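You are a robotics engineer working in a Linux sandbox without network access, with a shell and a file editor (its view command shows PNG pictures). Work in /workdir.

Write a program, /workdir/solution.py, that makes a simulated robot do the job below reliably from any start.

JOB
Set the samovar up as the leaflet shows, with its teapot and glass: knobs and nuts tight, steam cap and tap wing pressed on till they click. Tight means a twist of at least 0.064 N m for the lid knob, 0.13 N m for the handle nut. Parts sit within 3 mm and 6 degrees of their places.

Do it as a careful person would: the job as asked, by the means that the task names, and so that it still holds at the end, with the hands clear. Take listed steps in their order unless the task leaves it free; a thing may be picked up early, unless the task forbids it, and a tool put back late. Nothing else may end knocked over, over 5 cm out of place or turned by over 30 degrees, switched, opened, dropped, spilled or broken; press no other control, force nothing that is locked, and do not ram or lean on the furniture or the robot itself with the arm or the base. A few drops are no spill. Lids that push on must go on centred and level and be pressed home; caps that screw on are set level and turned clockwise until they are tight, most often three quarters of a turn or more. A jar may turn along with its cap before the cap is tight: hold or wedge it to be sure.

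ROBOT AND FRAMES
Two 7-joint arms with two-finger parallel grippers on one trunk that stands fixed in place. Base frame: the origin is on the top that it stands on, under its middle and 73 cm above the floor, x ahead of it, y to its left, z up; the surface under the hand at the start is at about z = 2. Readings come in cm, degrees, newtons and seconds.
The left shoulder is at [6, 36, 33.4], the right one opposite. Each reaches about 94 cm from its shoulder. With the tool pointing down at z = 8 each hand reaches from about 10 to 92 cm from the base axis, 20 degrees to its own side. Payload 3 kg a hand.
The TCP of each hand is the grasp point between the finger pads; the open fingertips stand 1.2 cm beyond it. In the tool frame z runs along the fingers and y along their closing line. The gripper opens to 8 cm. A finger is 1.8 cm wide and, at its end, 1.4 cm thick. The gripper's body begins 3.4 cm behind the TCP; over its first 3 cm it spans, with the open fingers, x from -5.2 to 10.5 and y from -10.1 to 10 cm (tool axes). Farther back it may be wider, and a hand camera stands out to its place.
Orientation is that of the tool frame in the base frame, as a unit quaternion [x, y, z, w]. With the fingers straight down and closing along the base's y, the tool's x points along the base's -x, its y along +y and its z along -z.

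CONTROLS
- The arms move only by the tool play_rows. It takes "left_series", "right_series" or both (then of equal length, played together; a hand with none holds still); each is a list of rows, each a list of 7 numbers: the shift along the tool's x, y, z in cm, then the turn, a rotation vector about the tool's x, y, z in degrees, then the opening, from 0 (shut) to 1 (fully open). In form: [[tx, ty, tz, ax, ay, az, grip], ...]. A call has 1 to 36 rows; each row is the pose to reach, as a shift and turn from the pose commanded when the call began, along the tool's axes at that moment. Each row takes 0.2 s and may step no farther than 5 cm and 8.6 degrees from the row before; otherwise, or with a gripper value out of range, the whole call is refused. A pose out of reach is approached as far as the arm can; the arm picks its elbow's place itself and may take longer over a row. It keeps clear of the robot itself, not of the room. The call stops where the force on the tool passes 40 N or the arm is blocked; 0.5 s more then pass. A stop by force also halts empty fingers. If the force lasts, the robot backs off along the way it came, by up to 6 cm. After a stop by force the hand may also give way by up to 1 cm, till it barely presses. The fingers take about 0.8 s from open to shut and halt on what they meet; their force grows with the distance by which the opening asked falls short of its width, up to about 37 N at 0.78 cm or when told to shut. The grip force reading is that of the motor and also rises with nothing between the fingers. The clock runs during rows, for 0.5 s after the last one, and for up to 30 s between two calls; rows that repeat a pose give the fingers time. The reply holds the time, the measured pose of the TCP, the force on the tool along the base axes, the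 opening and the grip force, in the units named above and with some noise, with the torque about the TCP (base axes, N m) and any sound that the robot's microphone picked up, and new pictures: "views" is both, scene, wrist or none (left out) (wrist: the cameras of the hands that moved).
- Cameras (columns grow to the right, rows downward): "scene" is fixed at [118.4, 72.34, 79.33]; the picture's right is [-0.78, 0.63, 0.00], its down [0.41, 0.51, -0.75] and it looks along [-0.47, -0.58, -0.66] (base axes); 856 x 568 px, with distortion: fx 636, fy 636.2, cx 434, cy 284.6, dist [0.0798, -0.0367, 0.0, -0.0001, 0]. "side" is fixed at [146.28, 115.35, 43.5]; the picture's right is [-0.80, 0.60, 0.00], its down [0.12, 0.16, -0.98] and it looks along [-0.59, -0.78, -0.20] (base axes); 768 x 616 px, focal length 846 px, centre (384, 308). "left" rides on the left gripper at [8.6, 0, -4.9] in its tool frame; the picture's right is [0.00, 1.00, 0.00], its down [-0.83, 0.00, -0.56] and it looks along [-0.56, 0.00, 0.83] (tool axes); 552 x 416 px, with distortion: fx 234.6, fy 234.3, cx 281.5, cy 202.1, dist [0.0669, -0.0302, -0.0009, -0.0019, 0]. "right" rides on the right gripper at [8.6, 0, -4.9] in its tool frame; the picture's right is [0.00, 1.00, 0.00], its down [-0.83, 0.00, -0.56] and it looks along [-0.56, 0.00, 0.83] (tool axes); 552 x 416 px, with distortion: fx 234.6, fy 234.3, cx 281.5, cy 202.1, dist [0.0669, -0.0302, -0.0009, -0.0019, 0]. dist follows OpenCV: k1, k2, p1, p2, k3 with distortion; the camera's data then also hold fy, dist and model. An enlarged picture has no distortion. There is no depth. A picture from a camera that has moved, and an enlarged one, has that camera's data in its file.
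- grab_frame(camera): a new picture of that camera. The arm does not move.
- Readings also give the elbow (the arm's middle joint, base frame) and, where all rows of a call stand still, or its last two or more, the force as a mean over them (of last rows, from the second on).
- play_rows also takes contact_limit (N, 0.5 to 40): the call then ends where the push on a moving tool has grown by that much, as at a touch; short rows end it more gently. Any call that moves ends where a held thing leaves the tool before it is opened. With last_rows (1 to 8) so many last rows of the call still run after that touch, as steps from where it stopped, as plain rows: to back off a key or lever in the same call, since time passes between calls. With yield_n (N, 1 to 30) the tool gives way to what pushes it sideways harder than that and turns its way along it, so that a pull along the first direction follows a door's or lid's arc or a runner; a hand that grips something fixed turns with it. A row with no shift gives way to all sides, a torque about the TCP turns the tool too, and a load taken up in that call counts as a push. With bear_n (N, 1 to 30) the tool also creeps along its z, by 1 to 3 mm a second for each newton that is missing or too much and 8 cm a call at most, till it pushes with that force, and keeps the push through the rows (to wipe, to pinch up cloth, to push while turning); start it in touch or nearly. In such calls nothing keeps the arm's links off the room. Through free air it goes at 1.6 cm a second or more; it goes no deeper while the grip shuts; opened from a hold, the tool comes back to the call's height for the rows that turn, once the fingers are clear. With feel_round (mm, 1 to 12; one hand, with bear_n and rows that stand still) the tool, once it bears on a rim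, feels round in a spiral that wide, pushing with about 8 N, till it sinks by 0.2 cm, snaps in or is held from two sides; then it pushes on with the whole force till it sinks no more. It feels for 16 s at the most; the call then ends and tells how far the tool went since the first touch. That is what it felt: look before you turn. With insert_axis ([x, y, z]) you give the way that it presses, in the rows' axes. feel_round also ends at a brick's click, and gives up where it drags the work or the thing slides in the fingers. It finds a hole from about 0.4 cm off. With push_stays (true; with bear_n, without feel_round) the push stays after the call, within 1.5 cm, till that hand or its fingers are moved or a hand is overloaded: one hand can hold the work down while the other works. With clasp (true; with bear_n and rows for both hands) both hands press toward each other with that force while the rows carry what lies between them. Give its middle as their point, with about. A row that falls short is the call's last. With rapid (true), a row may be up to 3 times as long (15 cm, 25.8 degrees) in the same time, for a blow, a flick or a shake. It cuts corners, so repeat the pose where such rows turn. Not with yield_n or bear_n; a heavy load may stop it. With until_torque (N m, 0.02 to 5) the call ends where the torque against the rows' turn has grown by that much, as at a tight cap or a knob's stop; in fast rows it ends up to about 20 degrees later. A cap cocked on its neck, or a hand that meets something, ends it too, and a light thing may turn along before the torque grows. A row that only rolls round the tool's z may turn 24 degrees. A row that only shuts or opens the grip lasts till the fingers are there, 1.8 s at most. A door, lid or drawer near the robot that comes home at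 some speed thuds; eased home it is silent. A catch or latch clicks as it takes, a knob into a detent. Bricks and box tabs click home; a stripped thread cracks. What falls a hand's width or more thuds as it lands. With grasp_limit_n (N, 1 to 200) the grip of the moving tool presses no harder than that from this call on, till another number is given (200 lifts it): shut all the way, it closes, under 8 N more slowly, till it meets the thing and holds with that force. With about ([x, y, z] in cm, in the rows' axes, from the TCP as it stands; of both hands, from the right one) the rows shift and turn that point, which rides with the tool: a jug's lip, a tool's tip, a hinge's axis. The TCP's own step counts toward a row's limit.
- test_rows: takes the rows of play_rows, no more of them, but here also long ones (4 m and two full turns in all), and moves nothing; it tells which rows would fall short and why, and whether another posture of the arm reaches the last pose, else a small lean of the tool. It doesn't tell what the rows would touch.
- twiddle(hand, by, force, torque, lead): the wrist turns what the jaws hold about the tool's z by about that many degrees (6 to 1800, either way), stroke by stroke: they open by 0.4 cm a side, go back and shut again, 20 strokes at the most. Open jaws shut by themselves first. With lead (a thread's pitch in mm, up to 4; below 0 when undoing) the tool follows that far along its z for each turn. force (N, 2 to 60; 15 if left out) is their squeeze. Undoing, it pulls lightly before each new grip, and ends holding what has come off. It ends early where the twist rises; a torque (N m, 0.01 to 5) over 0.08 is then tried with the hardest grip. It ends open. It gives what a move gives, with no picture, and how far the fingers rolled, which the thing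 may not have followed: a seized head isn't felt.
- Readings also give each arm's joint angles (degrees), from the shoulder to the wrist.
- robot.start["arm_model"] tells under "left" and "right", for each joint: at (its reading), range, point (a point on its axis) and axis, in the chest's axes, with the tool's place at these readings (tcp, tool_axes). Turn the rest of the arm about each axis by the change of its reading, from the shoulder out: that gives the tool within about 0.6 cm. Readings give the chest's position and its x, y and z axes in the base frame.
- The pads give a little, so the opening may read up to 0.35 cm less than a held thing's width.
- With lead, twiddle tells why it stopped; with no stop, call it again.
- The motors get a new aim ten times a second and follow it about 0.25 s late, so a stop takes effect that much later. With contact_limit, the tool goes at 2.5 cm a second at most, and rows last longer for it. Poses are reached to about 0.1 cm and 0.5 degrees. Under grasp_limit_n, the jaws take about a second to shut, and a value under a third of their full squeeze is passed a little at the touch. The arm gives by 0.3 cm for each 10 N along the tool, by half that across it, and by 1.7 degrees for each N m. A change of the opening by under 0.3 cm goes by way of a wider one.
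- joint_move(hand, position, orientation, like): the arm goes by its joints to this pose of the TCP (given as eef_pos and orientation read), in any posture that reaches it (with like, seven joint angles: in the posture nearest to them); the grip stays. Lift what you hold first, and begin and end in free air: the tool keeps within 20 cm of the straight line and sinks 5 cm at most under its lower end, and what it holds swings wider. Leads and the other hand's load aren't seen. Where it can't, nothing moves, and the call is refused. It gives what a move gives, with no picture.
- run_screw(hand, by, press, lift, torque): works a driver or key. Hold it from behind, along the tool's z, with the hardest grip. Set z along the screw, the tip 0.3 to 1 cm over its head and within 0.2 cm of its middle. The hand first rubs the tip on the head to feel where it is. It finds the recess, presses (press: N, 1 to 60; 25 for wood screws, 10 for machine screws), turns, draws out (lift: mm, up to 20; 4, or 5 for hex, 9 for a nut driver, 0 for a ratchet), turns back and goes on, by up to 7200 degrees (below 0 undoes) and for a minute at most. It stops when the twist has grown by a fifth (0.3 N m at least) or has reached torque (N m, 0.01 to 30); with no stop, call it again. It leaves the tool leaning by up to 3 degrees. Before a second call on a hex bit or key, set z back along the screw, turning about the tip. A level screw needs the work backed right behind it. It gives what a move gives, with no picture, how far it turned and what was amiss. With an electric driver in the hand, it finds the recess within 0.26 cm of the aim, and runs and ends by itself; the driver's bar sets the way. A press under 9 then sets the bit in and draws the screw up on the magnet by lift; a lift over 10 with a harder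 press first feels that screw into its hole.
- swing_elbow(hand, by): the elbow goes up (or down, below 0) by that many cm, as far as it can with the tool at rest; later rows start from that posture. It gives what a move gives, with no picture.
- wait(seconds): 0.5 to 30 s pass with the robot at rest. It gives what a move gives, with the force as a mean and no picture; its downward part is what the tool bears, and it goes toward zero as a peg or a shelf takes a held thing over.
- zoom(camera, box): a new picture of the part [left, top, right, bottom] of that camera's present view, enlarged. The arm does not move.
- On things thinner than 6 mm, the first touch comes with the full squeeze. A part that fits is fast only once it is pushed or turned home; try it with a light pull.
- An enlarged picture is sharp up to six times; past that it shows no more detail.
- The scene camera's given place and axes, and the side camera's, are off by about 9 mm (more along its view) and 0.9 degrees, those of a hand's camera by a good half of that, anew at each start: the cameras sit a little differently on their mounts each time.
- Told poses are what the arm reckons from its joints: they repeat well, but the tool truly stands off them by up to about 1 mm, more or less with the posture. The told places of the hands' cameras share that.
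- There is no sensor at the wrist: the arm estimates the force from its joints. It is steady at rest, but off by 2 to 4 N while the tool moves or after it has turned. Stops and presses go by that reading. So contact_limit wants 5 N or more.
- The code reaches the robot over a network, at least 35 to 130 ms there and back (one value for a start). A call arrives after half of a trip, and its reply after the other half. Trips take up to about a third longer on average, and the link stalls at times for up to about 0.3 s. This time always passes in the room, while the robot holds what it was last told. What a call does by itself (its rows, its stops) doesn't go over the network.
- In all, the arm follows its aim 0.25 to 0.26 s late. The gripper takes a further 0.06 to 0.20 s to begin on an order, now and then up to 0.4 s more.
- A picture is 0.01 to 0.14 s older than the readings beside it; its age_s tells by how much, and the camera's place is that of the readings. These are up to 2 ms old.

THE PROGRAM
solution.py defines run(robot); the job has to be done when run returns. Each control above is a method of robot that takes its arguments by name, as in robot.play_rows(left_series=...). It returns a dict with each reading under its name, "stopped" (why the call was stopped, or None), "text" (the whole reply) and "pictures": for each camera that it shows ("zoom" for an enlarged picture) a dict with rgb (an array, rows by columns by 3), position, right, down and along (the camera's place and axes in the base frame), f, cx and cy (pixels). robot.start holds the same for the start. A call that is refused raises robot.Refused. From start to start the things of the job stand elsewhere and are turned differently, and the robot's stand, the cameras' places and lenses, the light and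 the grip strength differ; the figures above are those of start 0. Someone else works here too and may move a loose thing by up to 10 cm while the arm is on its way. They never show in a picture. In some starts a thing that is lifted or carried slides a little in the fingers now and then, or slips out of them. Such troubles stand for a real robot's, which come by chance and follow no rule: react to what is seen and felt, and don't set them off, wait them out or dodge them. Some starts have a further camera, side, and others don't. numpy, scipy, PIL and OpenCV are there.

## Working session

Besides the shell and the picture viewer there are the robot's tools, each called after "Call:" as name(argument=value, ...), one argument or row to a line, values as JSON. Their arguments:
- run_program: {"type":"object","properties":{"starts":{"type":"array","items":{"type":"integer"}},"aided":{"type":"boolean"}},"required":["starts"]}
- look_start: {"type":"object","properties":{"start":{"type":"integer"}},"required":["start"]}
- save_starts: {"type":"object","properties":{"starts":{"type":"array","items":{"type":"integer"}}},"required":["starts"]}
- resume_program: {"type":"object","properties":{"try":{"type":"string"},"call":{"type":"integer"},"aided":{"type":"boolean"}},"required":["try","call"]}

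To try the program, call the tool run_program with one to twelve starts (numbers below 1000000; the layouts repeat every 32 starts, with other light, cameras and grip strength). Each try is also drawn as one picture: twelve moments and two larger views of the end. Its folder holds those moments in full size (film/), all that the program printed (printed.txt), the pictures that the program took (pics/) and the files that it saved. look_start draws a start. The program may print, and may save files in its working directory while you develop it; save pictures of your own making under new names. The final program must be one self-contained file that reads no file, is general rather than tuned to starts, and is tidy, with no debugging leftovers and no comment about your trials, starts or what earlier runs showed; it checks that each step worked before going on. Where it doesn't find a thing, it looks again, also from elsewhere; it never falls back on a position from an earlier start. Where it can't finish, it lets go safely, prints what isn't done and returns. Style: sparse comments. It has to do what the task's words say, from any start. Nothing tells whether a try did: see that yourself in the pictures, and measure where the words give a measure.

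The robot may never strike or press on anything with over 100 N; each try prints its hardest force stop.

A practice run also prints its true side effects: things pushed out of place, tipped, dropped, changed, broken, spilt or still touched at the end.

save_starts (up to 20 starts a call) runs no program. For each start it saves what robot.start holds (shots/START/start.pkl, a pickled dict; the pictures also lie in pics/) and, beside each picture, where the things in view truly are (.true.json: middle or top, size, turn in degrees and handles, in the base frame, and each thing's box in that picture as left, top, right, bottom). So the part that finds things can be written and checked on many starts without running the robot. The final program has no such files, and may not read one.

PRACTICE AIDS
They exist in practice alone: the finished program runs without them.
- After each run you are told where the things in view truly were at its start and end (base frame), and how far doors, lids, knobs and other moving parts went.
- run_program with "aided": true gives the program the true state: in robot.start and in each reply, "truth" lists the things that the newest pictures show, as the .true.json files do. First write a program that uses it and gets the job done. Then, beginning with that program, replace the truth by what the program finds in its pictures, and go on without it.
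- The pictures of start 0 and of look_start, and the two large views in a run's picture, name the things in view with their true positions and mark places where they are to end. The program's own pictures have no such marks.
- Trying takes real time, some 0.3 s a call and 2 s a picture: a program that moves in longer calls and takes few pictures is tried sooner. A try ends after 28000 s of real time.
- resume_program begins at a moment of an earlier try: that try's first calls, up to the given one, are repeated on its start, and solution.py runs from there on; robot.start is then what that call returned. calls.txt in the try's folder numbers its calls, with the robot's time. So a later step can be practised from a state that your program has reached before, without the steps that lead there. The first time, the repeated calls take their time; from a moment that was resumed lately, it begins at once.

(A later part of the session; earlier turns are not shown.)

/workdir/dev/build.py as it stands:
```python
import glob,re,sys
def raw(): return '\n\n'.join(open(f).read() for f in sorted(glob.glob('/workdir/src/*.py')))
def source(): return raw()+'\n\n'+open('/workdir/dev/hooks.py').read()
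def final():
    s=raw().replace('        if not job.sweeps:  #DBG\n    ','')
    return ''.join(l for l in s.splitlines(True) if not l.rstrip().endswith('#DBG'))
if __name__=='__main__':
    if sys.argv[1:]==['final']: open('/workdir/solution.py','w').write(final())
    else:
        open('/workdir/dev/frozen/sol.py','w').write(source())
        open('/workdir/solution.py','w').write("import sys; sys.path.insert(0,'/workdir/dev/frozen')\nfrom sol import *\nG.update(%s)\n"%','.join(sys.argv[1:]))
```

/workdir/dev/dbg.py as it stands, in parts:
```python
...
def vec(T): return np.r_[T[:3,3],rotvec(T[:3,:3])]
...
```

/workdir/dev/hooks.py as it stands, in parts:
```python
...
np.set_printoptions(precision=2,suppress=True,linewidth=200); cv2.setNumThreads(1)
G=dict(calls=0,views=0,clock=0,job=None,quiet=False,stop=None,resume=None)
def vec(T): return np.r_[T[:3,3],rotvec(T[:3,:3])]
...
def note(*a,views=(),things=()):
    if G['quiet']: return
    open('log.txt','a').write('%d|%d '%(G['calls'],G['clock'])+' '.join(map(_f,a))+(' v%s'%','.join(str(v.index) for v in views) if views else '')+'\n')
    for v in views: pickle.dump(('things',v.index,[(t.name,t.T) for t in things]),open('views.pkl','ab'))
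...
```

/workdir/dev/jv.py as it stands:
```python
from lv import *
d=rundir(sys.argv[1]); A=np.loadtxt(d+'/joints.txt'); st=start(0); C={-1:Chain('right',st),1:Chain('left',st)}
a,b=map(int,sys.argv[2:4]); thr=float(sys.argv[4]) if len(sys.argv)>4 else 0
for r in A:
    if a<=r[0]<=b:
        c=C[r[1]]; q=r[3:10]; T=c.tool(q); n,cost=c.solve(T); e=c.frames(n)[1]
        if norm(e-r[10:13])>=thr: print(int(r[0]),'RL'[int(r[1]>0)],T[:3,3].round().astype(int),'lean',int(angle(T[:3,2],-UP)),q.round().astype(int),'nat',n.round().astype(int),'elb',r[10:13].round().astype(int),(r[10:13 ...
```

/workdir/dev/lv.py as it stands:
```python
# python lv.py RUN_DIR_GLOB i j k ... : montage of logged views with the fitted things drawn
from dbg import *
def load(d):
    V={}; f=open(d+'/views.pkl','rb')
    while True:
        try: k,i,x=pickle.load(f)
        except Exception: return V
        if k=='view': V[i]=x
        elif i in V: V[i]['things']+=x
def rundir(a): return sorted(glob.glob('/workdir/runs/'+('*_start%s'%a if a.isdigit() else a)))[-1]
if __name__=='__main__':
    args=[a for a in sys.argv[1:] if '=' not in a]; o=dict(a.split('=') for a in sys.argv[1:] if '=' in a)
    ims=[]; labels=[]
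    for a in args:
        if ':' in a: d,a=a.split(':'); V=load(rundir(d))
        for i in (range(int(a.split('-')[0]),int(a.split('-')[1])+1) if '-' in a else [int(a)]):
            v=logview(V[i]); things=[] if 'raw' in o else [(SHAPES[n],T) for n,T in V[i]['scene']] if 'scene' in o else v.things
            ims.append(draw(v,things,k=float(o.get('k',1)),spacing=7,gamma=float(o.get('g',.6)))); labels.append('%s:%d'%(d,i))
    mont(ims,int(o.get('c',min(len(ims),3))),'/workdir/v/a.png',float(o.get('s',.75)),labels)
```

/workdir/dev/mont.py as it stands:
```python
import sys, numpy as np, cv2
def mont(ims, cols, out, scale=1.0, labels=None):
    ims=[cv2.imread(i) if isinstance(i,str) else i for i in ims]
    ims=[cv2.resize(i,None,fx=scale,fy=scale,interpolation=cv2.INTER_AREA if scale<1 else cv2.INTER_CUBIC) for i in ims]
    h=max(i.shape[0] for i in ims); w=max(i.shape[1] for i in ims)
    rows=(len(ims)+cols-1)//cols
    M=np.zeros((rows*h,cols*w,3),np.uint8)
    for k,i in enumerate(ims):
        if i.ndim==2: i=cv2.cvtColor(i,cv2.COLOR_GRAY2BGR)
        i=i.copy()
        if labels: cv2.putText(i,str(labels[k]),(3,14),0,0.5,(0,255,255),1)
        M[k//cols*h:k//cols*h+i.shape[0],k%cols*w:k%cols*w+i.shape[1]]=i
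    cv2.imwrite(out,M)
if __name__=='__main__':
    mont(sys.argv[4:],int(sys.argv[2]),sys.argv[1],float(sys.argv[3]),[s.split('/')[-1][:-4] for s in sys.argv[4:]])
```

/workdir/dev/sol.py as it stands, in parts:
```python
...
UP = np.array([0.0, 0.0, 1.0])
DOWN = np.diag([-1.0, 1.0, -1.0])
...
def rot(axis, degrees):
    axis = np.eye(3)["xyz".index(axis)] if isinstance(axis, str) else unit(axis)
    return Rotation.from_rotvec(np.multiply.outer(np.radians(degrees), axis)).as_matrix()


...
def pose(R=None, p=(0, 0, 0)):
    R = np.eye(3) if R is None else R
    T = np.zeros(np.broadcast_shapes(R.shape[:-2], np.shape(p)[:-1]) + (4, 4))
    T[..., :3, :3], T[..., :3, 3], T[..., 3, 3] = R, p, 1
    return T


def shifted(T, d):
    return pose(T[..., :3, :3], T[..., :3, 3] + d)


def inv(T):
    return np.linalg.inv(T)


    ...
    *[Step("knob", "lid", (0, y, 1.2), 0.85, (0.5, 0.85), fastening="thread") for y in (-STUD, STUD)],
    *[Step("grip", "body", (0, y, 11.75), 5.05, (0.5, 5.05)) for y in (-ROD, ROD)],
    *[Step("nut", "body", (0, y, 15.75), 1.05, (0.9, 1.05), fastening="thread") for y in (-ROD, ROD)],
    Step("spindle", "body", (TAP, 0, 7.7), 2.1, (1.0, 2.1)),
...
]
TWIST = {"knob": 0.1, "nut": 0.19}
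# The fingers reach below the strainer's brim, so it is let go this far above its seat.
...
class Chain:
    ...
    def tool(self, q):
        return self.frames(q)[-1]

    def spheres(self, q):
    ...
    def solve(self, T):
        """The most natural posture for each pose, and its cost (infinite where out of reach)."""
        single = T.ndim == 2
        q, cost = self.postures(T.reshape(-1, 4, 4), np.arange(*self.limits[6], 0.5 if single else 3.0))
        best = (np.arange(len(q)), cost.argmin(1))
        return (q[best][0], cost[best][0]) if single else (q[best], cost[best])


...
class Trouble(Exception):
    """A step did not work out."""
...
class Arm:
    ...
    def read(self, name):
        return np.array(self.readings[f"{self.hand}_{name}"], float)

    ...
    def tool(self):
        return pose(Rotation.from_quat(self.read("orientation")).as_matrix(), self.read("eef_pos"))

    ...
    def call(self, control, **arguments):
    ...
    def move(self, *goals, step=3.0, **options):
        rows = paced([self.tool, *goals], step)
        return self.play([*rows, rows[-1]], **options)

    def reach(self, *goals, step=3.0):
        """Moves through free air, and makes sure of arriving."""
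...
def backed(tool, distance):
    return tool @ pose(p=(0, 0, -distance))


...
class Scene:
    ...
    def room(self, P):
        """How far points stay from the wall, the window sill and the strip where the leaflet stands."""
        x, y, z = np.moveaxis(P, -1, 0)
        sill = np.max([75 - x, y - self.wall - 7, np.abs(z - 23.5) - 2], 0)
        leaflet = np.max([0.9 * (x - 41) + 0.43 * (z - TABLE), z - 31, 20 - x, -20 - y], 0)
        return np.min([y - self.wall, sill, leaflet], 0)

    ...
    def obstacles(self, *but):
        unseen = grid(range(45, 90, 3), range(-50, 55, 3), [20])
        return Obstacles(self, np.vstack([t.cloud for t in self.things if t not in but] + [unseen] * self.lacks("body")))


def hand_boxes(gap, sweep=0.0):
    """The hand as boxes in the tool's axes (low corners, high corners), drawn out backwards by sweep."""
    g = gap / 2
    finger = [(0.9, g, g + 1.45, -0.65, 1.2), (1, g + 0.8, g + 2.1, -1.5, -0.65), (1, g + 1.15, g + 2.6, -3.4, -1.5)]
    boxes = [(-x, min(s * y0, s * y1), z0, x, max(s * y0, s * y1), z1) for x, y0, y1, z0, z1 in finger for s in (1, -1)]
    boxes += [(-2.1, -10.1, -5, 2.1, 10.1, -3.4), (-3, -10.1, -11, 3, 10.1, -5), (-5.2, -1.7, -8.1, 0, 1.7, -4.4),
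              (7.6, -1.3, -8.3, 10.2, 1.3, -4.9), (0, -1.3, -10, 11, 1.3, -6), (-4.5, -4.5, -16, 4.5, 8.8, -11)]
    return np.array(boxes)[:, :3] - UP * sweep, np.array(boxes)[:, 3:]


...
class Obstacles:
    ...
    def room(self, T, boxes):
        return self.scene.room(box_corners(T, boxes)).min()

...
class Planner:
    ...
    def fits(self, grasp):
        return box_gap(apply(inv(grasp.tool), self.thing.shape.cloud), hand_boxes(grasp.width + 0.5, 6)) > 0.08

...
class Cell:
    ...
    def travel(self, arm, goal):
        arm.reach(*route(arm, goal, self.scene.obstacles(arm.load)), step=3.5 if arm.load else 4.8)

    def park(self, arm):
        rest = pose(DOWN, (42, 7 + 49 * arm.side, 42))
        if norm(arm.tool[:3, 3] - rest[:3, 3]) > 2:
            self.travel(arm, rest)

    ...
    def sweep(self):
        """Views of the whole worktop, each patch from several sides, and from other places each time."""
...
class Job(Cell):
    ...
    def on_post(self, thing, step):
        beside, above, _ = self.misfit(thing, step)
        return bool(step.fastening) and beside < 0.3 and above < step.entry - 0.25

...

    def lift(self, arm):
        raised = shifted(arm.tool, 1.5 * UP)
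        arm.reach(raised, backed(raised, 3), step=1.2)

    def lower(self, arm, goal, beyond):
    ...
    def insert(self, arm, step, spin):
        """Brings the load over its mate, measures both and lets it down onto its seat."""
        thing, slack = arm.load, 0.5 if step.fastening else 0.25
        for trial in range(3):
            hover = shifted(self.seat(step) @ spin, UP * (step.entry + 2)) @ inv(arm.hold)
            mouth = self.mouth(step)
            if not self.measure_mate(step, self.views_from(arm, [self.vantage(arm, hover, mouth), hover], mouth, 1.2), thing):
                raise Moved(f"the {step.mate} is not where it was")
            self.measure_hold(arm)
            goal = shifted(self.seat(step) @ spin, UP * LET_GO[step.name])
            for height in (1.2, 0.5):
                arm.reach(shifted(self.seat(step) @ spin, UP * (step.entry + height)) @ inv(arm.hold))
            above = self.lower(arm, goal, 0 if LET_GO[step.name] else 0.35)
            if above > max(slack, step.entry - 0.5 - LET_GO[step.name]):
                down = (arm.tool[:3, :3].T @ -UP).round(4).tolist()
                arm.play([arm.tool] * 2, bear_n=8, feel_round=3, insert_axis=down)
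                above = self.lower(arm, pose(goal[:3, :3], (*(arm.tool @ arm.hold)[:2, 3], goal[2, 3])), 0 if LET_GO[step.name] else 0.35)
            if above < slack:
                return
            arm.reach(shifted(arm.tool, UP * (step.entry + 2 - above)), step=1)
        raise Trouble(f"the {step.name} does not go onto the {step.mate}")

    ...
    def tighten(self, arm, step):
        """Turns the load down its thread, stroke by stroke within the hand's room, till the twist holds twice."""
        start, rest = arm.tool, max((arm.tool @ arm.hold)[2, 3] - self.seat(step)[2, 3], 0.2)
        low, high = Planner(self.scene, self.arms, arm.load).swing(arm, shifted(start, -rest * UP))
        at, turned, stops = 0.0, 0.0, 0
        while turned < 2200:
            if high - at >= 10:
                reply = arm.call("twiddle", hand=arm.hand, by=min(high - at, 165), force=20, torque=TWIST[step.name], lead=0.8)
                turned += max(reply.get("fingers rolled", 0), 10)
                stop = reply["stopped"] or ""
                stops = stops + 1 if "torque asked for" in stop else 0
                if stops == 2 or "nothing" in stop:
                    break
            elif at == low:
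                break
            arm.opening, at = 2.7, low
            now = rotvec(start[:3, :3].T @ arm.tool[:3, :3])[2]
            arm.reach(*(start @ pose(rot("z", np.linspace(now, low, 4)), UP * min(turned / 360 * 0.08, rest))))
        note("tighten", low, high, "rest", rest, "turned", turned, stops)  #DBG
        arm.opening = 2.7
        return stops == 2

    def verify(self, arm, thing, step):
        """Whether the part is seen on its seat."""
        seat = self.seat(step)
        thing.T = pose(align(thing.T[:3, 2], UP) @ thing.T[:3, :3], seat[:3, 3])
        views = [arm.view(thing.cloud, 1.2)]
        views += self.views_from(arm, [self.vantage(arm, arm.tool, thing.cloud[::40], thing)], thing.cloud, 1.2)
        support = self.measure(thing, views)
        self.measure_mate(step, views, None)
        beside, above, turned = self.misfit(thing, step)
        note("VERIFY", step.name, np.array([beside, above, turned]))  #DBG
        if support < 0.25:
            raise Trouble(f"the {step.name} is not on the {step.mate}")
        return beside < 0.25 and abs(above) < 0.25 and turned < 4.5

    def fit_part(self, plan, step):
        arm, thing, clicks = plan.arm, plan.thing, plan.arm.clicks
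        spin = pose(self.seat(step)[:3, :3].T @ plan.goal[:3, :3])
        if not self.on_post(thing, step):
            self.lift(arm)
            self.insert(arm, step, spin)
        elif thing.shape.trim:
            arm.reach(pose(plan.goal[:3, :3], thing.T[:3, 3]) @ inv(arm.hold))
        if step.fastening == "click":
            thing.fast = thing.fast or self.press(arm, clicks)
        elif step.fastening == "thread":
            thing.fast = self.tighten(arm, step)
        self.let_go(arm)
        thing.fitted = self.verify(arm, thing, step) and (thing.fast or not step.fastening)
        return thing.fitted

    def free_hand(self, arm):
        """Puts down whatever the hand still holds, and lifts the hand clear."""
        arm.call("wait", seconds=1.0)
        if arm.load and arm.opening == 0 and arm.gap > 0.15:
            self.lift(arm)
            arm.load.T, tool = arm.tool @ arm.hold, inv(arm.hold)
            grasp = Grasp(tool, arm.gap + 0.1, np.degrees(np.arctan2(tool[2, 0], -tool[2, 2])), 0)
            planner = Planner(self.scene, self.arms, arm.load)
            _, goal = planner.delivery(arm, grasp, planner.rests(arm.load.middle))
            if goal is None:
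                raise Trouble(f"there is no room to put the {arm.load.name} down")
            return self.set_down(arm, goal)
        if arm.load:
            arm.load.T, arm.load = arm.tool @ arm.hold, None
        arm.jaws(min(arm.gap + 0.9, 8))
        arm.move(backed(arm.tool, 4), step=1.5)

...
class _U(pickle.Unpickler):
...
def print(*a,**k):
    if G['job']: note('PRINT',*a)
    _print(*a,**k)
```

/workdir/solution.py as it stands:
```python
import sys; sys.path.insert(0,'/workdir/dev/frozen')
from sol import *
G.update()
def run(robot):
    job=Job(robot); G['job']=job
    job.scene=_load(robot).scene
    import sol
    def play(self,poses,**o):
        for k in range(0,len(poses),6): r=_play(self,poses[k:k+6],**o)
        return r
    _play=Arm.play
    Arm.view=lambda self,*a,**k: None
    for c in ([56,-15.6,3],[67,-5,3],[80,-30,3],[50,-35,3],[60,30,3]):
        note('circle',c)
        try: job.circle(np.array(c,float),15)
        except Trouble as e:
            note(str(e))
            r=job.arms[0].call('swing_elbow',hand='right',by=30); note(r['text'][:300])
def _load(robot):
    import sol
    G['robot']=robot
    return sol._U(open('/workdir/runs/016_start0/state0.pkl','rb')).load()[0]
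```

```bash
cd /workdir; cat > dev/ed.py <<'E'
import glob
def sub(f,*pairs):
    p=glob.glob('/workdir/src/%s_*.py'%f)[0] if len(f)==1 else '/workdir/dev/'+f; s=open(p).read()
    for a,b in zip(pairs[::2],pairs[1::2]):
        assert s.count(a)==1,(f,s.count(a),a); s=s.replace(a,b)
    open(p,'w').write(s)
E
cd dev; python - <<'E'
from ed import sub
sub('c','(0, y, 11.75), 5.05, (0.5, 5.05))','(0, y, 11.8), 5.0, (0.5, 5.0))','(0, y, 15.75), 1.05, (0.9, 1.05)','(0, y, 15.8), 1.0, (0.9, 1.0)',
'TWIST = {','''# How far above its seat a fastener comes to rest before it is turned or pressed.
PERCH = collections.defaultdict(float, cap=0.15, wing=0.2, knob=0.28, nut=0.66)
TWIST = {''')
sub('g','''def hand_boxes(gap, sweep=0.0):
    """The hand as boxes in the tool's axes (low corners, high corners), drawn out backwards by sweep."""
    g = gap / 2
    finger = [(0.9, g, g + 1.45, -0.65, 1.2), (1, g + 0.8, g + 2.1, -1.5, -0.65), (1, g + 1.15, g + 2.6, -3.4, -1.5)]''',
'''def hand_boxes(gap, sweep=0.0, wider=0.0):
    """The hand as boxes in the tool's axes (low corners, high corners) while it backs off by sweep and opens wider."""
    g, w = gap / 2, (gap + wider) / 2
    finger = [(0.9, g, w + 1.45, -0.65, 1.2), (1, g + 0.8, w + 2.1, -1.5, -0.65), (1, g + 1.15, w + 2.6, -3.4, -1.5)]''')
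sub('h','hand_boxes(grasp.width + 0.5, 6)','hand_boxes(grasp.width + 0.5, 6, 1.1)')
sub('k','beside < 0.3 and above < step.entry - 0.25','beside < 0.3 and above < PERCH[step.name] + 0.2',
'''        raised = shifted(arm.tool, 1.5 * UP)
        arm.reach(raised, backed(raised, 3), step=1.2)
''','''        """Raises the load, unless a light pull shows it to be fast."""
        raised = shifted(arm.tool, height * UP)
        for _ in range(3):
            before = arm.tool[2, 3]
            stop = arm.move(raised, step=0.4, contact_limit=12)["stopped"]
            if stop and "left the tool" in stop:
                raise Trouble(f"the {arm.load.name} slipped out")
            if not stop:
                return True
            note("lift stop", arm.tool[2, 3] - before, arm.force)  #DBG
            if arm.tool[2, 3] - before < 0.6:
                break
        return False
''','def lift(self, arm):','def lift(self, arm, height=1.5):',
'thing, slack = arm.load, 0.5 if step.fastening else 0.25','thing, slack = arm.load, PERCH[step.name] + 0.22',
'''            if above < slack:
                return
            arm.reach(shifted(arm.tool, UP * (step.entry + 2 - above)), step=1)
''','''            if above < slack or not self.lift(arm, step.entry + 1.5 - above):
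                return
''',
'''                stop = reply["stopped"] or ""
''','''                stop = reply["stopped"] or ""
                if step.name in G["lazy"]: stops, stop = 1, "torque asked for"  #DBG
''','while turned < 2200','while turned < 3600',
'''        note("VERIFY"''','''        if step.name in G["lazy"]: above -= PERCH[step.name]  #DBG
        note("VERIFY"''',
'''        if not self.on_post(thing, step):
            self.lift(arm)
            self.insert''','''        if not self.on_post(thing, step) and self.lift(arm):
            self.insert''',
'''arm.gap > 0.15:
            self.lift(arm)
''','''arm.gap > 0.15 and self.lift(arm):
''')
sub('hooks.py','resume=None)','resume=None,lazy="")')
E
python build.py 'lazy="knob"'
```

```text
(no output)
```

Call:
run_program(
  starts=[18,21],
)

```text
start 18: the program ran to its end; ended at 753 s after 478 calls; force stops 0; side effects: none; picture: runs/018_start18/film.png
truly, at the start (base frame, cm): samovar body middle [64.8, 4.2, 10.4], turned 80.0 degrees; fire tube middle [65.6, -33.8, 10.3], turned 88.0 degrees; samovar lid middle [61.1, -21.6, 4.2], turned 89.0 degrees; handle grip middle [70.0, -11.6, 4.0], turned -92.0 degrees; handle grip middle [47.5, -20.2, 4.0], turned 6.0 degrees; samovar crown middle [61.7, 27.3, 4.7], turned 1.0 degrees; tap spindle middle [85.7, 17.8, 4.1], turned 71.0 degrees; small teapot middle [58.7, 40.7, 6.3], turned -1.0 degrees; tea strainer middle [48.5, 23.4, 4.2], turned 73.0 degrees; small teapot lid middle [71.0, 47.8, 3.6], turned -106.0 degrees; glass holder middle [83.7, 31.5, 4.6], turned 67.0 degrees; waisted tea glass middle [74.3, 21.6, 5.6], turned -96.0 degrees; lid knob middle [73.7, -33.4, 4.0], turned -39.0 degrees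; handle nut middle [83.3, 10.7, 2.9], turned 88.0 degrees; lid knob middle [59.5, -30.3, 4.0], turned 127.0 degrees; handle nut middle [88.3, 9.1, 2.9], turned 156.0 degrees
truly, at the end (base frame, cm): samovar body middle [64.6, 4.4, 10.4], turned 81.0 degrees; fire tube middle [59.7, 5.1, 15.3], turned 85.0 degrees; samovar lid middle [59.6, 5.0, 19.2], turned 82.0 degrees; handle grip middle [61.2, 15.2, 15.8], turned -131.0 degrees; handle grip middle [58.2, -5.0, 15.8], turned -84.0 degrees; samovar crown middle [61.7, 27.3, 4.7], turned 1.0 degrees; tap spindle middle [85.7, 17.8, 4.1], turned 71.0 degrees; small teapot middle [58.7, 40.7, 6.3], turned -1.0 degrees; tea strainer middle [48.5, 23.4, 4.2], turned 73.0 degrees; small teapot lid middle [71.0, 47.8, 3.6], turned -106.0 degrees; glass holder middle [83.7, 31.5, 4.6], turned 67.0 degrees; waisted tea glass middle [74.3, 21.6, 5.6], turned -96.0 degrees; lid knob middle [60.2, 9.6, 20.4], turned 132.0 degrees; handle nut middle [83.3, 10.7, 2.9], turned 88.0 degrees; lid knob middle [58.9, 0.5, 20.4], turned 151.0 degrees; handle nut middle [88.3, 9.1, 2.9], turned 156.0 degrees
the right arm was stopped: stopped in row 8 (right hand): the held thing left the tool; the commanded pose is now the measured one; looking again
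the left arm was stopped: stopped in row 3 (left hand): the arm was blocked (forearm on something outside); the commanded pose is now the measured one; looking again
the fingers were held up on their way to the nut; looking again
the fingers were held up on their way to the nut; looking again
the fingers were held up on their way to the nut; looking again
the fingers were held up on their way to the nut; looking again
the fingers were held up on their way to the nut; looking again
the fingers were held up on their way to the nut; looking again
the fingers were held up on their way to the nut; looking again
the fingers were held up on their way to the nut; looking again
the fingers were held up on their way to the nut; looking again
the fingers were held up on their way to the nut; looking again
the fingers were held up on their way to the nut; looking again
Stopped: the nut could not be fitted. Not done: nut, nut, spindle, wing, crown, teapot, strainer, potlid, holder, glass.

start 21: the program crashed; ended at 151 s after 121 calls; force stops 0; side effects: samovar vent is still touched; picture: runs/018_start21/film.png
truly, at the start (base frame, cm): samovar body middle [65.5, 5.8, 10.4], turned 88.0 degrees; fire tube middle [62.3, -9.9, 9.5], turned -88.0 degrees; samovar lid middle [54.9, -25.2, 4.2], turned -60.0 degrees; handle grip middle [82.5, -34.1, 4.8], turned 118.0 degrees; handle grip middle [76.7, -20.3, 4.8], turned 98.0 degrees; samovar crown middle [54.8, 26.8, 4.7], turned 160.0 degrees; tap spindle middle [49.2, 19.1, 4.1], turned -118.0 degrees; small teapot middle [61.1, 39.3, 6.3], turned 180.0 degrees; tea strainer middle [65.2, 29.6, 5.0], turned -72.0 degrees; small teapot lid middle [75.6, 38.9, 4.4], turned -11.0 degrees; glass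 holder middle [84.1, 42.1, 4.6], turned -31.0 degrees; waisted tea glass middle [75.7, 21.8, 5.6], turned -85.0 degrees; lid knob middle [48.2, -8.4, 3.2], turned -50.0 degrees; handle nut middle [69.6, -35.2, 2.9], turned 130.0 degrees; lid knob middle [83.3, 1.2, 3.2], turned -34.0 degrees; handle nut middle [67.2, -29.7, 3.7], turned -177.0 degrees
truly, at the end (base frame, cm): samovar body middle [65.5, 5.8, 10.4], turned 88.0 degrees; fire tube middle [60.4, 5.9, 15.3], turned -89.0 degrees; samovar lid middle [60.5, 5.9, 19.2], turned 87.0 degrees; handle grip middle [82.5, -34.1, 4.8], turned 118.0 degrees; handle grip middle [76.7, -20.3, 4.8], turned 98.0 degrees; samovar crown middle [54.8, 26.8, 4.7], turned 160.0 degrees; tap spindle middle [49.2, 19.1, 4.1], turned -118.0 degrees; small teapot middle [61.1, 39.3, 6.3], turned 180.0 degrees; tea strainer middle [65.2, 29.6, 5.0], turned -72.0 degrees; small teapot lid middle [75.6, 38.9, 4.4], turned -11.0 degrees; glass holder middle [84.1, 42.1, 4.6], turned -31.0 degrees; waisted tea glass middle [75.7, 21.8, 5.6], turned -85.0 degrees; lid knob middle [48.2, -8.4, 3.2], turned -50.0 degrees; handle nut middle [69.6, -35.2, 2.9], turned 130.0 degrees; lid knob middle [83.3, 1.2, 3.2], turned -34.0 degrees; handle nut middle [67.2, -29.7, 3.7], turned -177.0 degrees
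the right arm was stopped: stopped in row 4 (right hand): the arm was blocked; the commanded pose is now the measured one; looking again
Stopped: the right arm was stopped: stopped in row 2 (right hand): the arm was blocked; the commanded pose is now the measured one. Not done: cap, knob, knob, grip, grip, nut, nut, spindle, wing, crown, teapot, strainer, potlid, holder, glass.
Traceback (most recent call last):
  File "/workdir/dev/frozen/sol.py", line 1769, in run
    job.park(arm)
    ~~~~~~~~^^^^^
  File "/workdir/dev/frozen/sol.py", line 1336, in park
    self.travel(arm, rest)
    ~~~~~~~~~~~^^^^^^^^^^^
  File "/workdir/dev/frozen/sol.py", line 1331, in travel
    arm.reach(*route(arm, goal, self.scene.obstacles(arm.load)), step=3.5 if arm.load else 4.8)
    ~~~~~~~~~^^^^^^^^^^^^^^^^^^^^^^^^^^^^^^^^^^^^^^^^^^^^^^^^^^^^^^^^^^^^^^^^^^^^^^^^^^^^^^^^^^
  File "/workdir/dev/frozen/sol.py", line 668, in reach
    raise Trouble(f"the {self.hand} arm was stopped: {stop}")
sol.Trouble: the right arm was stopped: stopped in row 2 (right hand): the arm was blocked; the commanded pose is now the measured one
```

```bash
cd /workdir; tail -8 runs/018_start21/log.txt | cut -c1-200; cd dev; python jv.py 21 108 121; echo; sed -n '1,/^3[0-9][0-9].*held up/p' ../runs/018_start18/log.txt | grep -v -e ' hold ' -e ' measure ' -e ' mate ' -e lower | cut -c1-190 | tail -32;  python jv.py 18 0 330 7
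```

```text
108|130 PLAN cap seat right cost 2.64 pitch 0 w 1.70 yaw 119 148 cpu 31
112|137 measure cap [-0.10 -0.01 0.07 0.00 0.00 0.00] at [84.08 -39.30 2.07] tilt 1.17 sup [0.77 0.63] v54,55
115|142 took [-0.05 -0.05 0.04 -0.04 0.16 0.26] sunk 0 gap -0.10 f [1.30 1.20 0.00]
117|145   ! play_rows [82.12 -37.97 9.41] None stopped in row 4 (right hand): the arm was blocked; the commanded pose is now the measured one 
117|145 PRINT the right arm was stopped: stopped in row 4 (right hand): the arm was blocked; the commanded pose is now the measured one; looking again
120|150   ! play_rows [81.86 -37.62 10.88] None stopped in row 2 (right hand): the arm was blocked; the commanded pose is now the measured one 
120|150 PRINT Stopped: the right arm was stopped: stopped in row 2 (right hand): the arm was blocked; the commanded pose is now the measured one. Not done: cap, knob, knob, grip, grip, nut, nut, spind
121|150   ! play_rows [81.76 -37.52 10.84] None stopped in row 2 (right hand): the arm was blocked; the commanded pose is now the measured one 
108 R [62 13 26] lean 1 [ 15  47  41  69 -31  74 -83] nat [ 41  40   0  70  -1  69 -96] elb [ 31 -24  50] [ 5 -5 -2]
109 R [ 80 -32   9] lean 0 [ -17   57   30   74  -29   57 -103] nat [   3   52    0   75    0   53 -117] elb [ 36 -41  45] [ 0 -7 -2]
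110 R [ 80 -32   9] lean 0 [ -17   57   30   74  -29   57 -103] nat [   3   52    0   75    0   53 -117] elb [ 36 -41  45] [ 0 -7 -2]
111 R [ 84 -39   8] lean 0 [ -17   67   28   55  -28   63 -112] nat [  -2   63    0   56    0   60 -122] elb [ 38 -42  39] [ 0 -4 -1]
112 R [ 84 -39   8] lean 0 [ -17   67   28   55  -28   63 -112] nat [  -2   63    0   56    0   60 -122] elb [ 38 -42  39] [ 0 -4 -1]
113 R [ 84 -39   7] lean 0 [ -17   68   28   54  -28   64 -112] nat [  -2   64   -1   56    1   61 -123] elb [ 38 -42  39] [ 0 -4 -1]
114 R [ 84 -39   4] lean 0 [ -16   71   26   53  -29   61 -112] nat [  -2   68    0   54    0   58 -122] elb [ 38 -42  37] [ 0 -4 -1]
115 R [ 84 -39   4] lean 0 [ -16   71   26   53  -29   61 -112] nat [  -2   68    0   54    0   58 -122] elb [ 38 -42  37] [ 0 -4 -1]
116 R [ 84 -39   5] lean 0 [ -17   69   27   54  -29   62 -112] nat [  -3   66    0   55    0   59 -122] elb [ 38 -42  38] [ 0 -4 -1]
117 R [ 82 -38   9] lean 0 [ -20   60   30   67  -30   60 -108] nat [  -1   55    0   69    0   56 -122] elb [ 36 -43  43] [ 0 -6 -2]
118 R [ 82 -38   9] lean 0 [ -20   60   30   67  -30   60 -108] nat [  -1   55    0   69    0   56 -122] elb [ 36 -43  43] [ 0 -6 -2]
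119 R [ 82 -38  11] lean 0 [ -21   58   30   68  -30   61 -108] nat [  -1   54    0   69    0   57 -122] elb [ 36 -43  44] [ 0 -6 -2]
120 R [ 82 -38  11] lean 0 [ -21   58   30   69  -30   60 -108] nat [  -1   53    0   70   -1   56 -122] elb [ 36 -43  44] [ 0 -6 -2]
121 R [ 82 -37  11] lean 0 [ -21   58   30   69  -30   60 -108] nat [  -1   53    0   70    0   56 -122] elb [ 36 -43  44] [ 0 -6 -2]

221|308 VERIFY grip [0.06 0.01 0.00]
222|310 ==== STEP 6 grip
222|310 PLAN grip seat right cost 2.81 pitch 0 w 2.34 yaw 90 50 cpu 47
230|328 took [0.01 -0.00 0.01 -0.16 0.32 -0.08] sunk 0 gap -0.14 f [1.90 1.10 -0.30]
244|349 VERIFY grip [0.05 -0.01 0.00]
245|351 ==== STEP 7 nut
245|351 PLAN nut stage [57.00 -19.14 2.80] t0 left cost 3.72 pitch -15 w 1.86 yaw 0 0 cpu 50
249|362 short [-0.34 0.40 -0.25 -0.04 -0.51 -0.34] [6.30 60.40 18.30 68.50 -30.50 40.80 35.10]
252|365 short [-0.03 -0.49 -0.33 0.17 0.07 0.44] [6.90 61.60 18.50 66.90 -30.10 41.60 34.10]
253|366   ! play_rows [82.29 10.30 7.50] None stopped in row 3 (left hand): the arm was blocked (forearm on something outside); the commanded pose is now the measured one 
253|366 PRINT the left arm was stopped: stopped in row 3 (left hand): the arm was blocked (forearm on something outside); the commanded pose is now the measured one; looking again
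264|386 SCENE  LACKS [] cpu 52.09
264|386 PLAN nut stage [57.00 -19.14 2.80] t0 left cost 3.78 pitch -15 w 1.86 yaw 0 0 cpu 53
270|395   ! play_rows [82.84 10.52 7.64] None stopped in row 4 (left hand): the arm was blocked (forearm on something outside); the commanded pose is now the measured one 
271|396   ! play_rows [83.27 10.22 7.82] None stopped in row 4 (left hand): the arm was blocked (forearm on something outside); the commanded pose is now the measured one 
272|398   ! play_rows [83.60 10.10 8.01] None stopped in row 4 (left hand): the arm was blocked (forearm on something outside); the commanded pose is now the measured one 
272|398 PRINT the fingers were held up on their way to the nut; looking again
283|418 SCENE  LACKS [] cpu 54.71
283|418 PLAN nut stage [57.00 -19.14 2.80] t0 left cost 3.79 pitch -15 w 1.86 yaw 0 0 cpu 56
288|425 short [-0.20 -0.13 -0.39 0.34 -0.17 -0.04] [4.60 62.00 21.60 67.20 -33.90 42.00 36.20]
289|426 short [-0.27 -0.04 -0.33 0.08 -0.17 -0.24] [4.90 62.10 21.30 66.90 -33.90 42.20 36.50]
291|428   ! play_rows [82.43 10.79 7.38] None stopped in row 3 (left hand): the arm was blocked (forearm on something outside); the commanded pose is now the measured one 
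292|430   ! play_rows [83.27 11.05 7.22] None stopped in row 6 (left hand): the arm was blocked (forearm on something outside); the commanded pose is now the measured one 
293|432   ! play_rows [83.78 10.91 7.22] None stopped in row 5 (left hand): the arm was blocked (forearm on something outside); the commanded pose is now the measured one 
293|432 PRINT the fingers were held up on their way to the nut; looking again
304|452 SCENE  LACKS [] cpu 57.40
304|452 PLAN nut stage [57.00 -19.14 2.80] t0 left cost 3.78 pitch -15 w 1.86 yaw 0 0 cpu 58
309|459 short [-0.36 -0.13 -0.50 0.11 -0.63 -0.01] [3.30 62.40 23.80 67.00 -37.10 42.50 37.60]
311|462   ! play_rows [82.82 10.80 7.08] None stopped in row 4 (left hand): the arm was blocked (forearm on something outside); the commanded pose is now the measured one 
312|463   ! play_rows [83.50 11.02 7.10] None stopped in row 5 (left hand): the arm was blocked (forearm on something outside); the commanded pose is now the measured one 
313|465   ! play_rows [83.97 11.00 7.03] None stopped in row 5 (left hand): the arm was blocked (forearm on something outside); the commanded pose is now the measured one 
313|465 PRINT the fingers were held up on their way to the nut; looking again
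79 R [ 69 -12  34] lean 4 [ -14   28   45   87  -25   73 -177] nat [  23   21   -1   88   -4   70 -188] elb [ 27 -35  59] [ 3 -6 -1]
80 R [ 69 -12  34] lean 4 [ -14   28   45   87  -25   73 -177] nat [  23   21   -1   88   -4   70 -188] elb [ 27 -35  59] [ 3 -6 -1]
177 R [ 74 -25  11] lean 0 [-14  44  27  94 -25  48 -66] nat [  9  40   0  95   0  45 -81] elb [ 33 -39  51] [ 1 -7 -1]
178 R [ 74 -25  11] lean 0 [-14  44  27  94 -25  48 -66] nat [  9  40   0  95   0  45 -81] elb [ 33 -39  51] [ 1 -7 -1]
179 R [ 74 -33   9] lean 0 [-20  44  26  96 -25  46 -73] nat [  2  40   0  97   0  43 -88] elb [ 33 -42  51] [ 0 -7 -1]
180 R [ 74 -33   9] lean 0 [-20  44  26  96 -25  46 -73] nat [  2  40   0  97   0  43 -88] elb [ 33 -42  51] [ 0 -7 -1]
181 R [ 74 -33   9] lean 0 [-20  44  26  95 -25  46 -73] nat [  2  41   0  96  -1  43 -88] elb [ 33 -42  51] [ 0 -7 -1]
182 R [ 74 -33   5] lean 0 [-19  48  24  95 -26  43 -72] nat [  2  45   0  96   0  39 -88] elb [ 34 -42  49] [ 0 -7 -1]
183 R [ 74 -33   5] lean 0 [-19  48  24  95 -26  43 -72] nat [  2  45   0  96   0  39 -88] elb [ 34 -42  49] [ 0 -7 -1]
184 R [ 74 -33   7] lean 0 [-19  46  25  95 -26  44 -73] nat [  2  43   0  96   0  41 -88] elb [ 34 -42  50] [ 0 -7 -1]
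190 R [61  9 23] lean 0 [ 14  40  35  83 -24  66 -37] nat [ 40  35  -1  84   0  62 -50] elb [ 30 -25  53] [ 5 -5 -1]
191 R [61  9 23] lean 0 [ 13  40  35  84 -24  64 -37] nat [ 40  35  -1  85   0  61 -50] elb [ 30 -25  53] [ 5 -5 -1]
192 R [61  9 21] lean 0 [ 14  41  34  84 -25  63 -37] nat [ 40  35  -1  85   0  60 -50] elb [ 30 -25  53] [ 5 -6 -1]
193 R [61 10 21] lean 0 [ 14  41  34  83 -25  64 -37] nat [ 40  36   0  84  -1  60 -50] elb [ 30 -25  53] [ 5 -5 -1]
209 L [ 62 -13  25] lean 0 [ 16  48  40  70 -30  73 -14] nat [ 41  40   0  71   0  68 -28] elb [31 23 50] [ 5  5 -2]
210 L [ 62 -13  25] lean 0 [ 16  48  40  70 -30  73 -14] nat [ 41  40   0  71   0  68 -28] elb [31 23 50] [ 5  5 -2]
211 L [58 -5 23] lean 0 [  0  34  46  98 -28  60 -16] nat [ 39  25  -1  99   0  56 -32] elb [28 30 56] [ 6  7 -2]
212 L [58 -5 23] lean 0 [  0  34  46  98 -28  60 -16] nat [ 39  25  -1  99   0  56 -32] elb [28 30 56] [ 6  7 -2]
213 L [58 -5 23] lean 0 [  0  34  46  98 -28  60 -16] nat [ 39  25  -1  99   0  56 -32] elb [28 30 56] [ 6  7 -2]
214 L [58 -5 22] lean 0 [  0  34  45  98 -28  60 -15] nat [ 38  26   1  99  -1  55 -31] elb [29 30 56] [ 6  7 -2]
215 L [58 -5 22] lean 0 [  1  35  45  98 -28  59 -14] nat [ 38  27   0  99  -1  55 -31] elb [29 30 56] [ 6  7 -2]
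216 L [58 -5 16] lean 0 [  3  39  41  99 -31  54 -13] nat [ 38  31   0 100   0  49 -31] elb [30 29 54] [ 6  8 -2]
217 L [58 -5 16] lean 0 [  3  39  41  99 -31  54 -13] nat [ 38  31   0 100   0  49 -31] elb [30 29 54] [ 6  8 -2]
218 L [58 -5 20] lean 0 [  2  36  43  98 -28  58 -14] nat [ 38  28   0  99   0  53 -31] elb [29 30 56] [ 6  7 -2]
219 L [58 -5 20] lean 0 [  2  36  43  98 -28  58 -14] nat [ 38  28   0  99   0  53 -31] elb [29 30 56] [ 6  7 -2]
220 L [ 61 -13  22] lean 0 [ 16  48  39  73 -30  69 -14] nat [ 42  41  -1  75   0  65 -28] elb [31 24 50] [ 5  6 -2]
221 L [ 61 -13  22] lean 0 [ 16  48  39  73 -30  69 -14] nat [ 42  41  -1  75   0  65 -28] elb [31 24 50] [ 5  6 -2]
```

```bash
cd /workdir; python dev/mont.py v/a.png 2 0.9 runs/018_start21/film/11_* runs/018_start18/film/08_*
```

```text
(no output)
```

View /workdir/v/a.png

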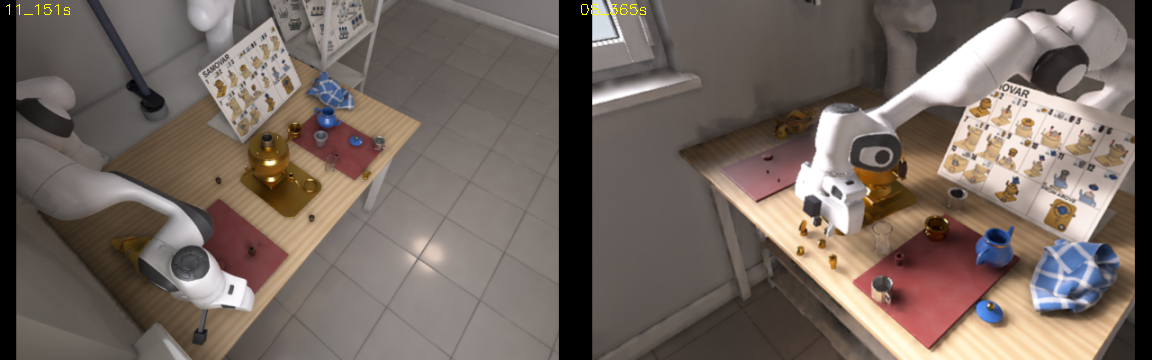

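```bash
cd /workdir/dev; cat >> dbg.py <<'E'
class FakeRobot:
    Refused=KeyError
def state(d,k):
    G['robot']=FakeRobot(); return _U(open('%s/state%d.pkl'%(d,k),'rb')).load()[0]
E
cat > q1.py <<'E'
from lv import *
for s,k,calls in ((21,2,(109,110,116,117,120)),(18,7,(249,252,253,270,271,291,311))):
    d=rundir(str(s)); J=state(d,k); A=np.loadtxt(d+'/joints.txt'); O=J.scene.obstacles(); print('wall',J.scene.wall)
    for r in A:
        if r[0] in calls:
            arm=J.arms[int(r[1]>0)]; q=r[3:10]
            for qq in (q,arm.chain.solve(arm.chain.tool(q))[0]):
                c,rad=arm.chain.spheres(qq); dd,ii=O.tree.query(c); g=np.minimum(dd,J.scene.room(c))-rad; i=g.argmin()
                print(int(r[0]),qq.round(),'sphere',i,c[i].round(1),'gap %.1f'%g[i],O.points[ii[i]].round(1) if dd[i]<10 else '',end=' | ')
            print()
E
python q1.py; python build.py; cat >> ../solution.py <<'E'
def run(robot):
    job=Job(robot); G['job']=job
    import sol
    G['robot']=robot
    job.scene=sol._U(open('/workdir/runs/016_start0/state0.pkl','rb')).load()[0].scene
    a=job.arms[0]; job.park(job.arms[1]); job.park(a)
    for k,(yaw,lean,p) in enumerate([(0,0,(61,9,28)),(120,0,(80,-32,22)),(180,25,(84,-5,22)),(-40,0,(50,-20,22)),(150,0,(61,9,28)),(0,0,(80,-32,22)),(0,0,(50,0,28)),(100,0,(75,-20,20))]*2):
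        T=pose(rot('y',-lean)@rot('z',yaw)@DOWN,p); job.travel(a,T); t=G['clock']; b=a.tool
        if k<8: r=a.call('swing_elbow',hand='right',by=20)
        else: r=a.call('joint_move',hand='right',position=T[:3,3].tolist(),orientation=Rotation.from_matrix(T[:3,:3]).as_quat().tolist(),like=a.chain.solve(T)[0].tolist())
        note('X',G['clock']-t,vec(inv(T)@a.tool),r['stopped'],r['text'][:150].replace('\n',' ') if k in(0,8) else '')
E
```

```text
wall -55.7
109 [ -17.   57.   30.   74.  -29.   57. -103.] sphere 5 [ 36.2 -45.7  42.6] gap 4.3  | 109 [   3.   52.    0.   75.   -0.   53. -117.] sphere 3 [ 30.8 -31.7  46.2] gap 9.5  | 
110 [ -17.   57.   30.   74.  -29.   57. -103.] sphere 5 [ 36.2 -45.7  42.6] gap 4.3  | 110 [   3.   52.    0.   75.   -0.   53. -117.] sphere 3 [ 30.8 -31.7  46.2] gap 9.5  | 
116 [ -17.   69.   27.   54.  -29.   62. -112.] sphere 12 [ 75.4 -40.5  26. ] gap 3.0  | 116 [  -3.   66.    0.   55.   -0.   59. -122.] sphere 12 [ 75.3 -39.   26. ] gap 4.5  | 
117 [ -20.   60.   30.   67.  -30.   60. -108.] sphere 5 [ 36.1 -47.5  40.8] gap 2.5  | 117 [  -1.   55.   -0.   69.   -0.   56. -122.] sphere 12 [ 73.2 -37.6  30. ] gap 5.9  | 
120 [ -21.   58.   30.   69.  -30.   60. -108.] sphere 5 [ 35.8 -47.5  41.9] gap 2.5  | 120 [  -1.   53.    0.   70.   -1.   56. -122.] sphere 12 [ 72.9 -37.4  31.5] gap 6.1  | 
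wall -55.7
249 [  6.  60.  18.  68. -30.  41.  35.] sphere 0 [17.2 34.8 39.8] gap 3.1  | 249 [20. 58. -1. 70. -6. 37. 24.] sphere 0 [16.4 32.3 40.2] gap 3.5  | 
252 [  7.  62.  18.  67. -30.  42.  34.] sphere 0 [17.4 34.6 39.6] gap 2.9  | 252 [20. 60. -1. 68. -6. 38. 23.] sphere 0 [16.5 32.2 40. ] gap 3.3  | 
253 [  7.  62.  18.  67. -30.  41.  34.] sphere 0 [17.4 34.6 39.6] gap 2.9  | 253 [20. 60. -1. 68. -6. 38. 24.] sphere 0 [16.6 32.3 40. ] gap 3.3  | 
270 [  6.  62.  20.  66. -33.  41.  36.] sphere 0 [17.5 34.9 39.4] gap 2.7  | 270 [19. 60. -1. 67. -7. 37. 24.] sphere 0 [16.6 32.3 39.9] gap 3.2  | 
271 [  6.  63.  20.  65. -32.  41.  36.] sphere 0 [17.5 34.8 39.3] gap 2.6  | 271 [20. 61. -1. 66. -6. 37. 24.] sphere 0 [16.7 32.2 39.8] gap 3.1  | 
291 [  5.  62.  21.  67. -34.  42.  36.] sphere 0 [17.5 35.1 39.4] gap 2.7  | 291 [19. 60. -1. 68. -7. 38. 24.] sphere 0 [16.6 32.3 40. ] gap 3.3  | 
311 [  4.  64.  24.  65. -36.  43.  37.] sphere 0 [17.7 35.3 39.1] gap 2.4  | 311 [19. 61. -1. 67. -7. 38. 24.] sphere 0 [16.7 32.3 39.7] gap 3.0  | 
```

Call:
run_program(
  starts=[0],
)

```text
start 0: the program ran to its end; ended at 89 s after 34 calls; force stops 0; side effects: none; picture: runs/019_start0/film.png
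truly, at the start (base frame, cm): samovar body middle [56.9, 7.1, 10.4], turned 84.0 degrees; fire tube middle [67.2, -39.7, 9.5], turned 12.0 degrees; samovar lid middle [58.8, -25.2, 4.2], turned 107.0 degrees; handle grip middle [73.2, -17.0, 4.8], turned 94.0 degrees; handle grip middle [49.9, -11.7, 4.0], turned -42.0 degrees; samovar crown middle [83.1, 28.4, 4.7], turned -75.0 degrees; tap spindle middle [73.9, 5.6, 4.1], turned 99.0 degrees; small teapot middle [61.9, 43.0, 6.3], turned 2.0 degrees; tea strainer middle [46.7, 30.9, 4.2], turned -178.0 degrees; small teapot lid middle [81.2, 16.9, 3.6], turned -163.0 degrees; glass holder middle [85.7, 41.0, 4.6], turned 4.0 degrees; waisted tea glass middle [73.9, 35.2, 6.4], turned -166.0 degrees; lid knob middle [83.4, -9.5, 3.2], turned -57.0 degrees; handle nut middle [85.9, -38.5, 2.9], turned 165.0 degrees; lid knob middle [82.4, -28.0, 4.0], turned 68.0 degrees; handle nut middle [78.3, -2.3, 2.9], turned -45.0 degrees
truly, at the end (base frame, cm): samovar body middle [56.9, 7.1, 10.4], turned 84.0 degrees; fire tube middle [67.2, -39.7, 9.5], turned 12.0 degrees; samovar lid middle [58.8, -25.2, 4.2], turned 107.0 degrees; handle grip middle [73.2, -17.0, 4.8], turned 94.0 degrees; handle grip middle [49.9, -11.7, 4.0], turned -42.0 degrees; samovar crown middle [83.1, 28.4, 4.7], turned -75.0 degrees; tap spindle middle [73.9, 5.6, 4.1], turned 99.0 degrees; small teapot middle [61.9, 43.0, 6.3], turned 2.0 degrees; tea strainer middle [46.7, 30.9, 4.2], turned -178.0 degrees; small teapot lid middle [81.2, 16.9, 3.6], turned -163.0 degrees; glass holder middle [85.7, 41.0, 4.6], turned 4.0 degrees; waisted tea glass middle [73.9, 35.2, 6.4], turned -166.0 degrees; lid knob middle [83.4, -9.5,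 3.2], turned -57.0 degrees; handle nut middle [85.9, -38.5, 2.9], turned 165.0 degrees; lid knob middle [82.4, -28.0, 4.0], turned 68.0 degrees; handle nut middle [78.3, -2.3, 2.9], turned -45.0 degrees
```

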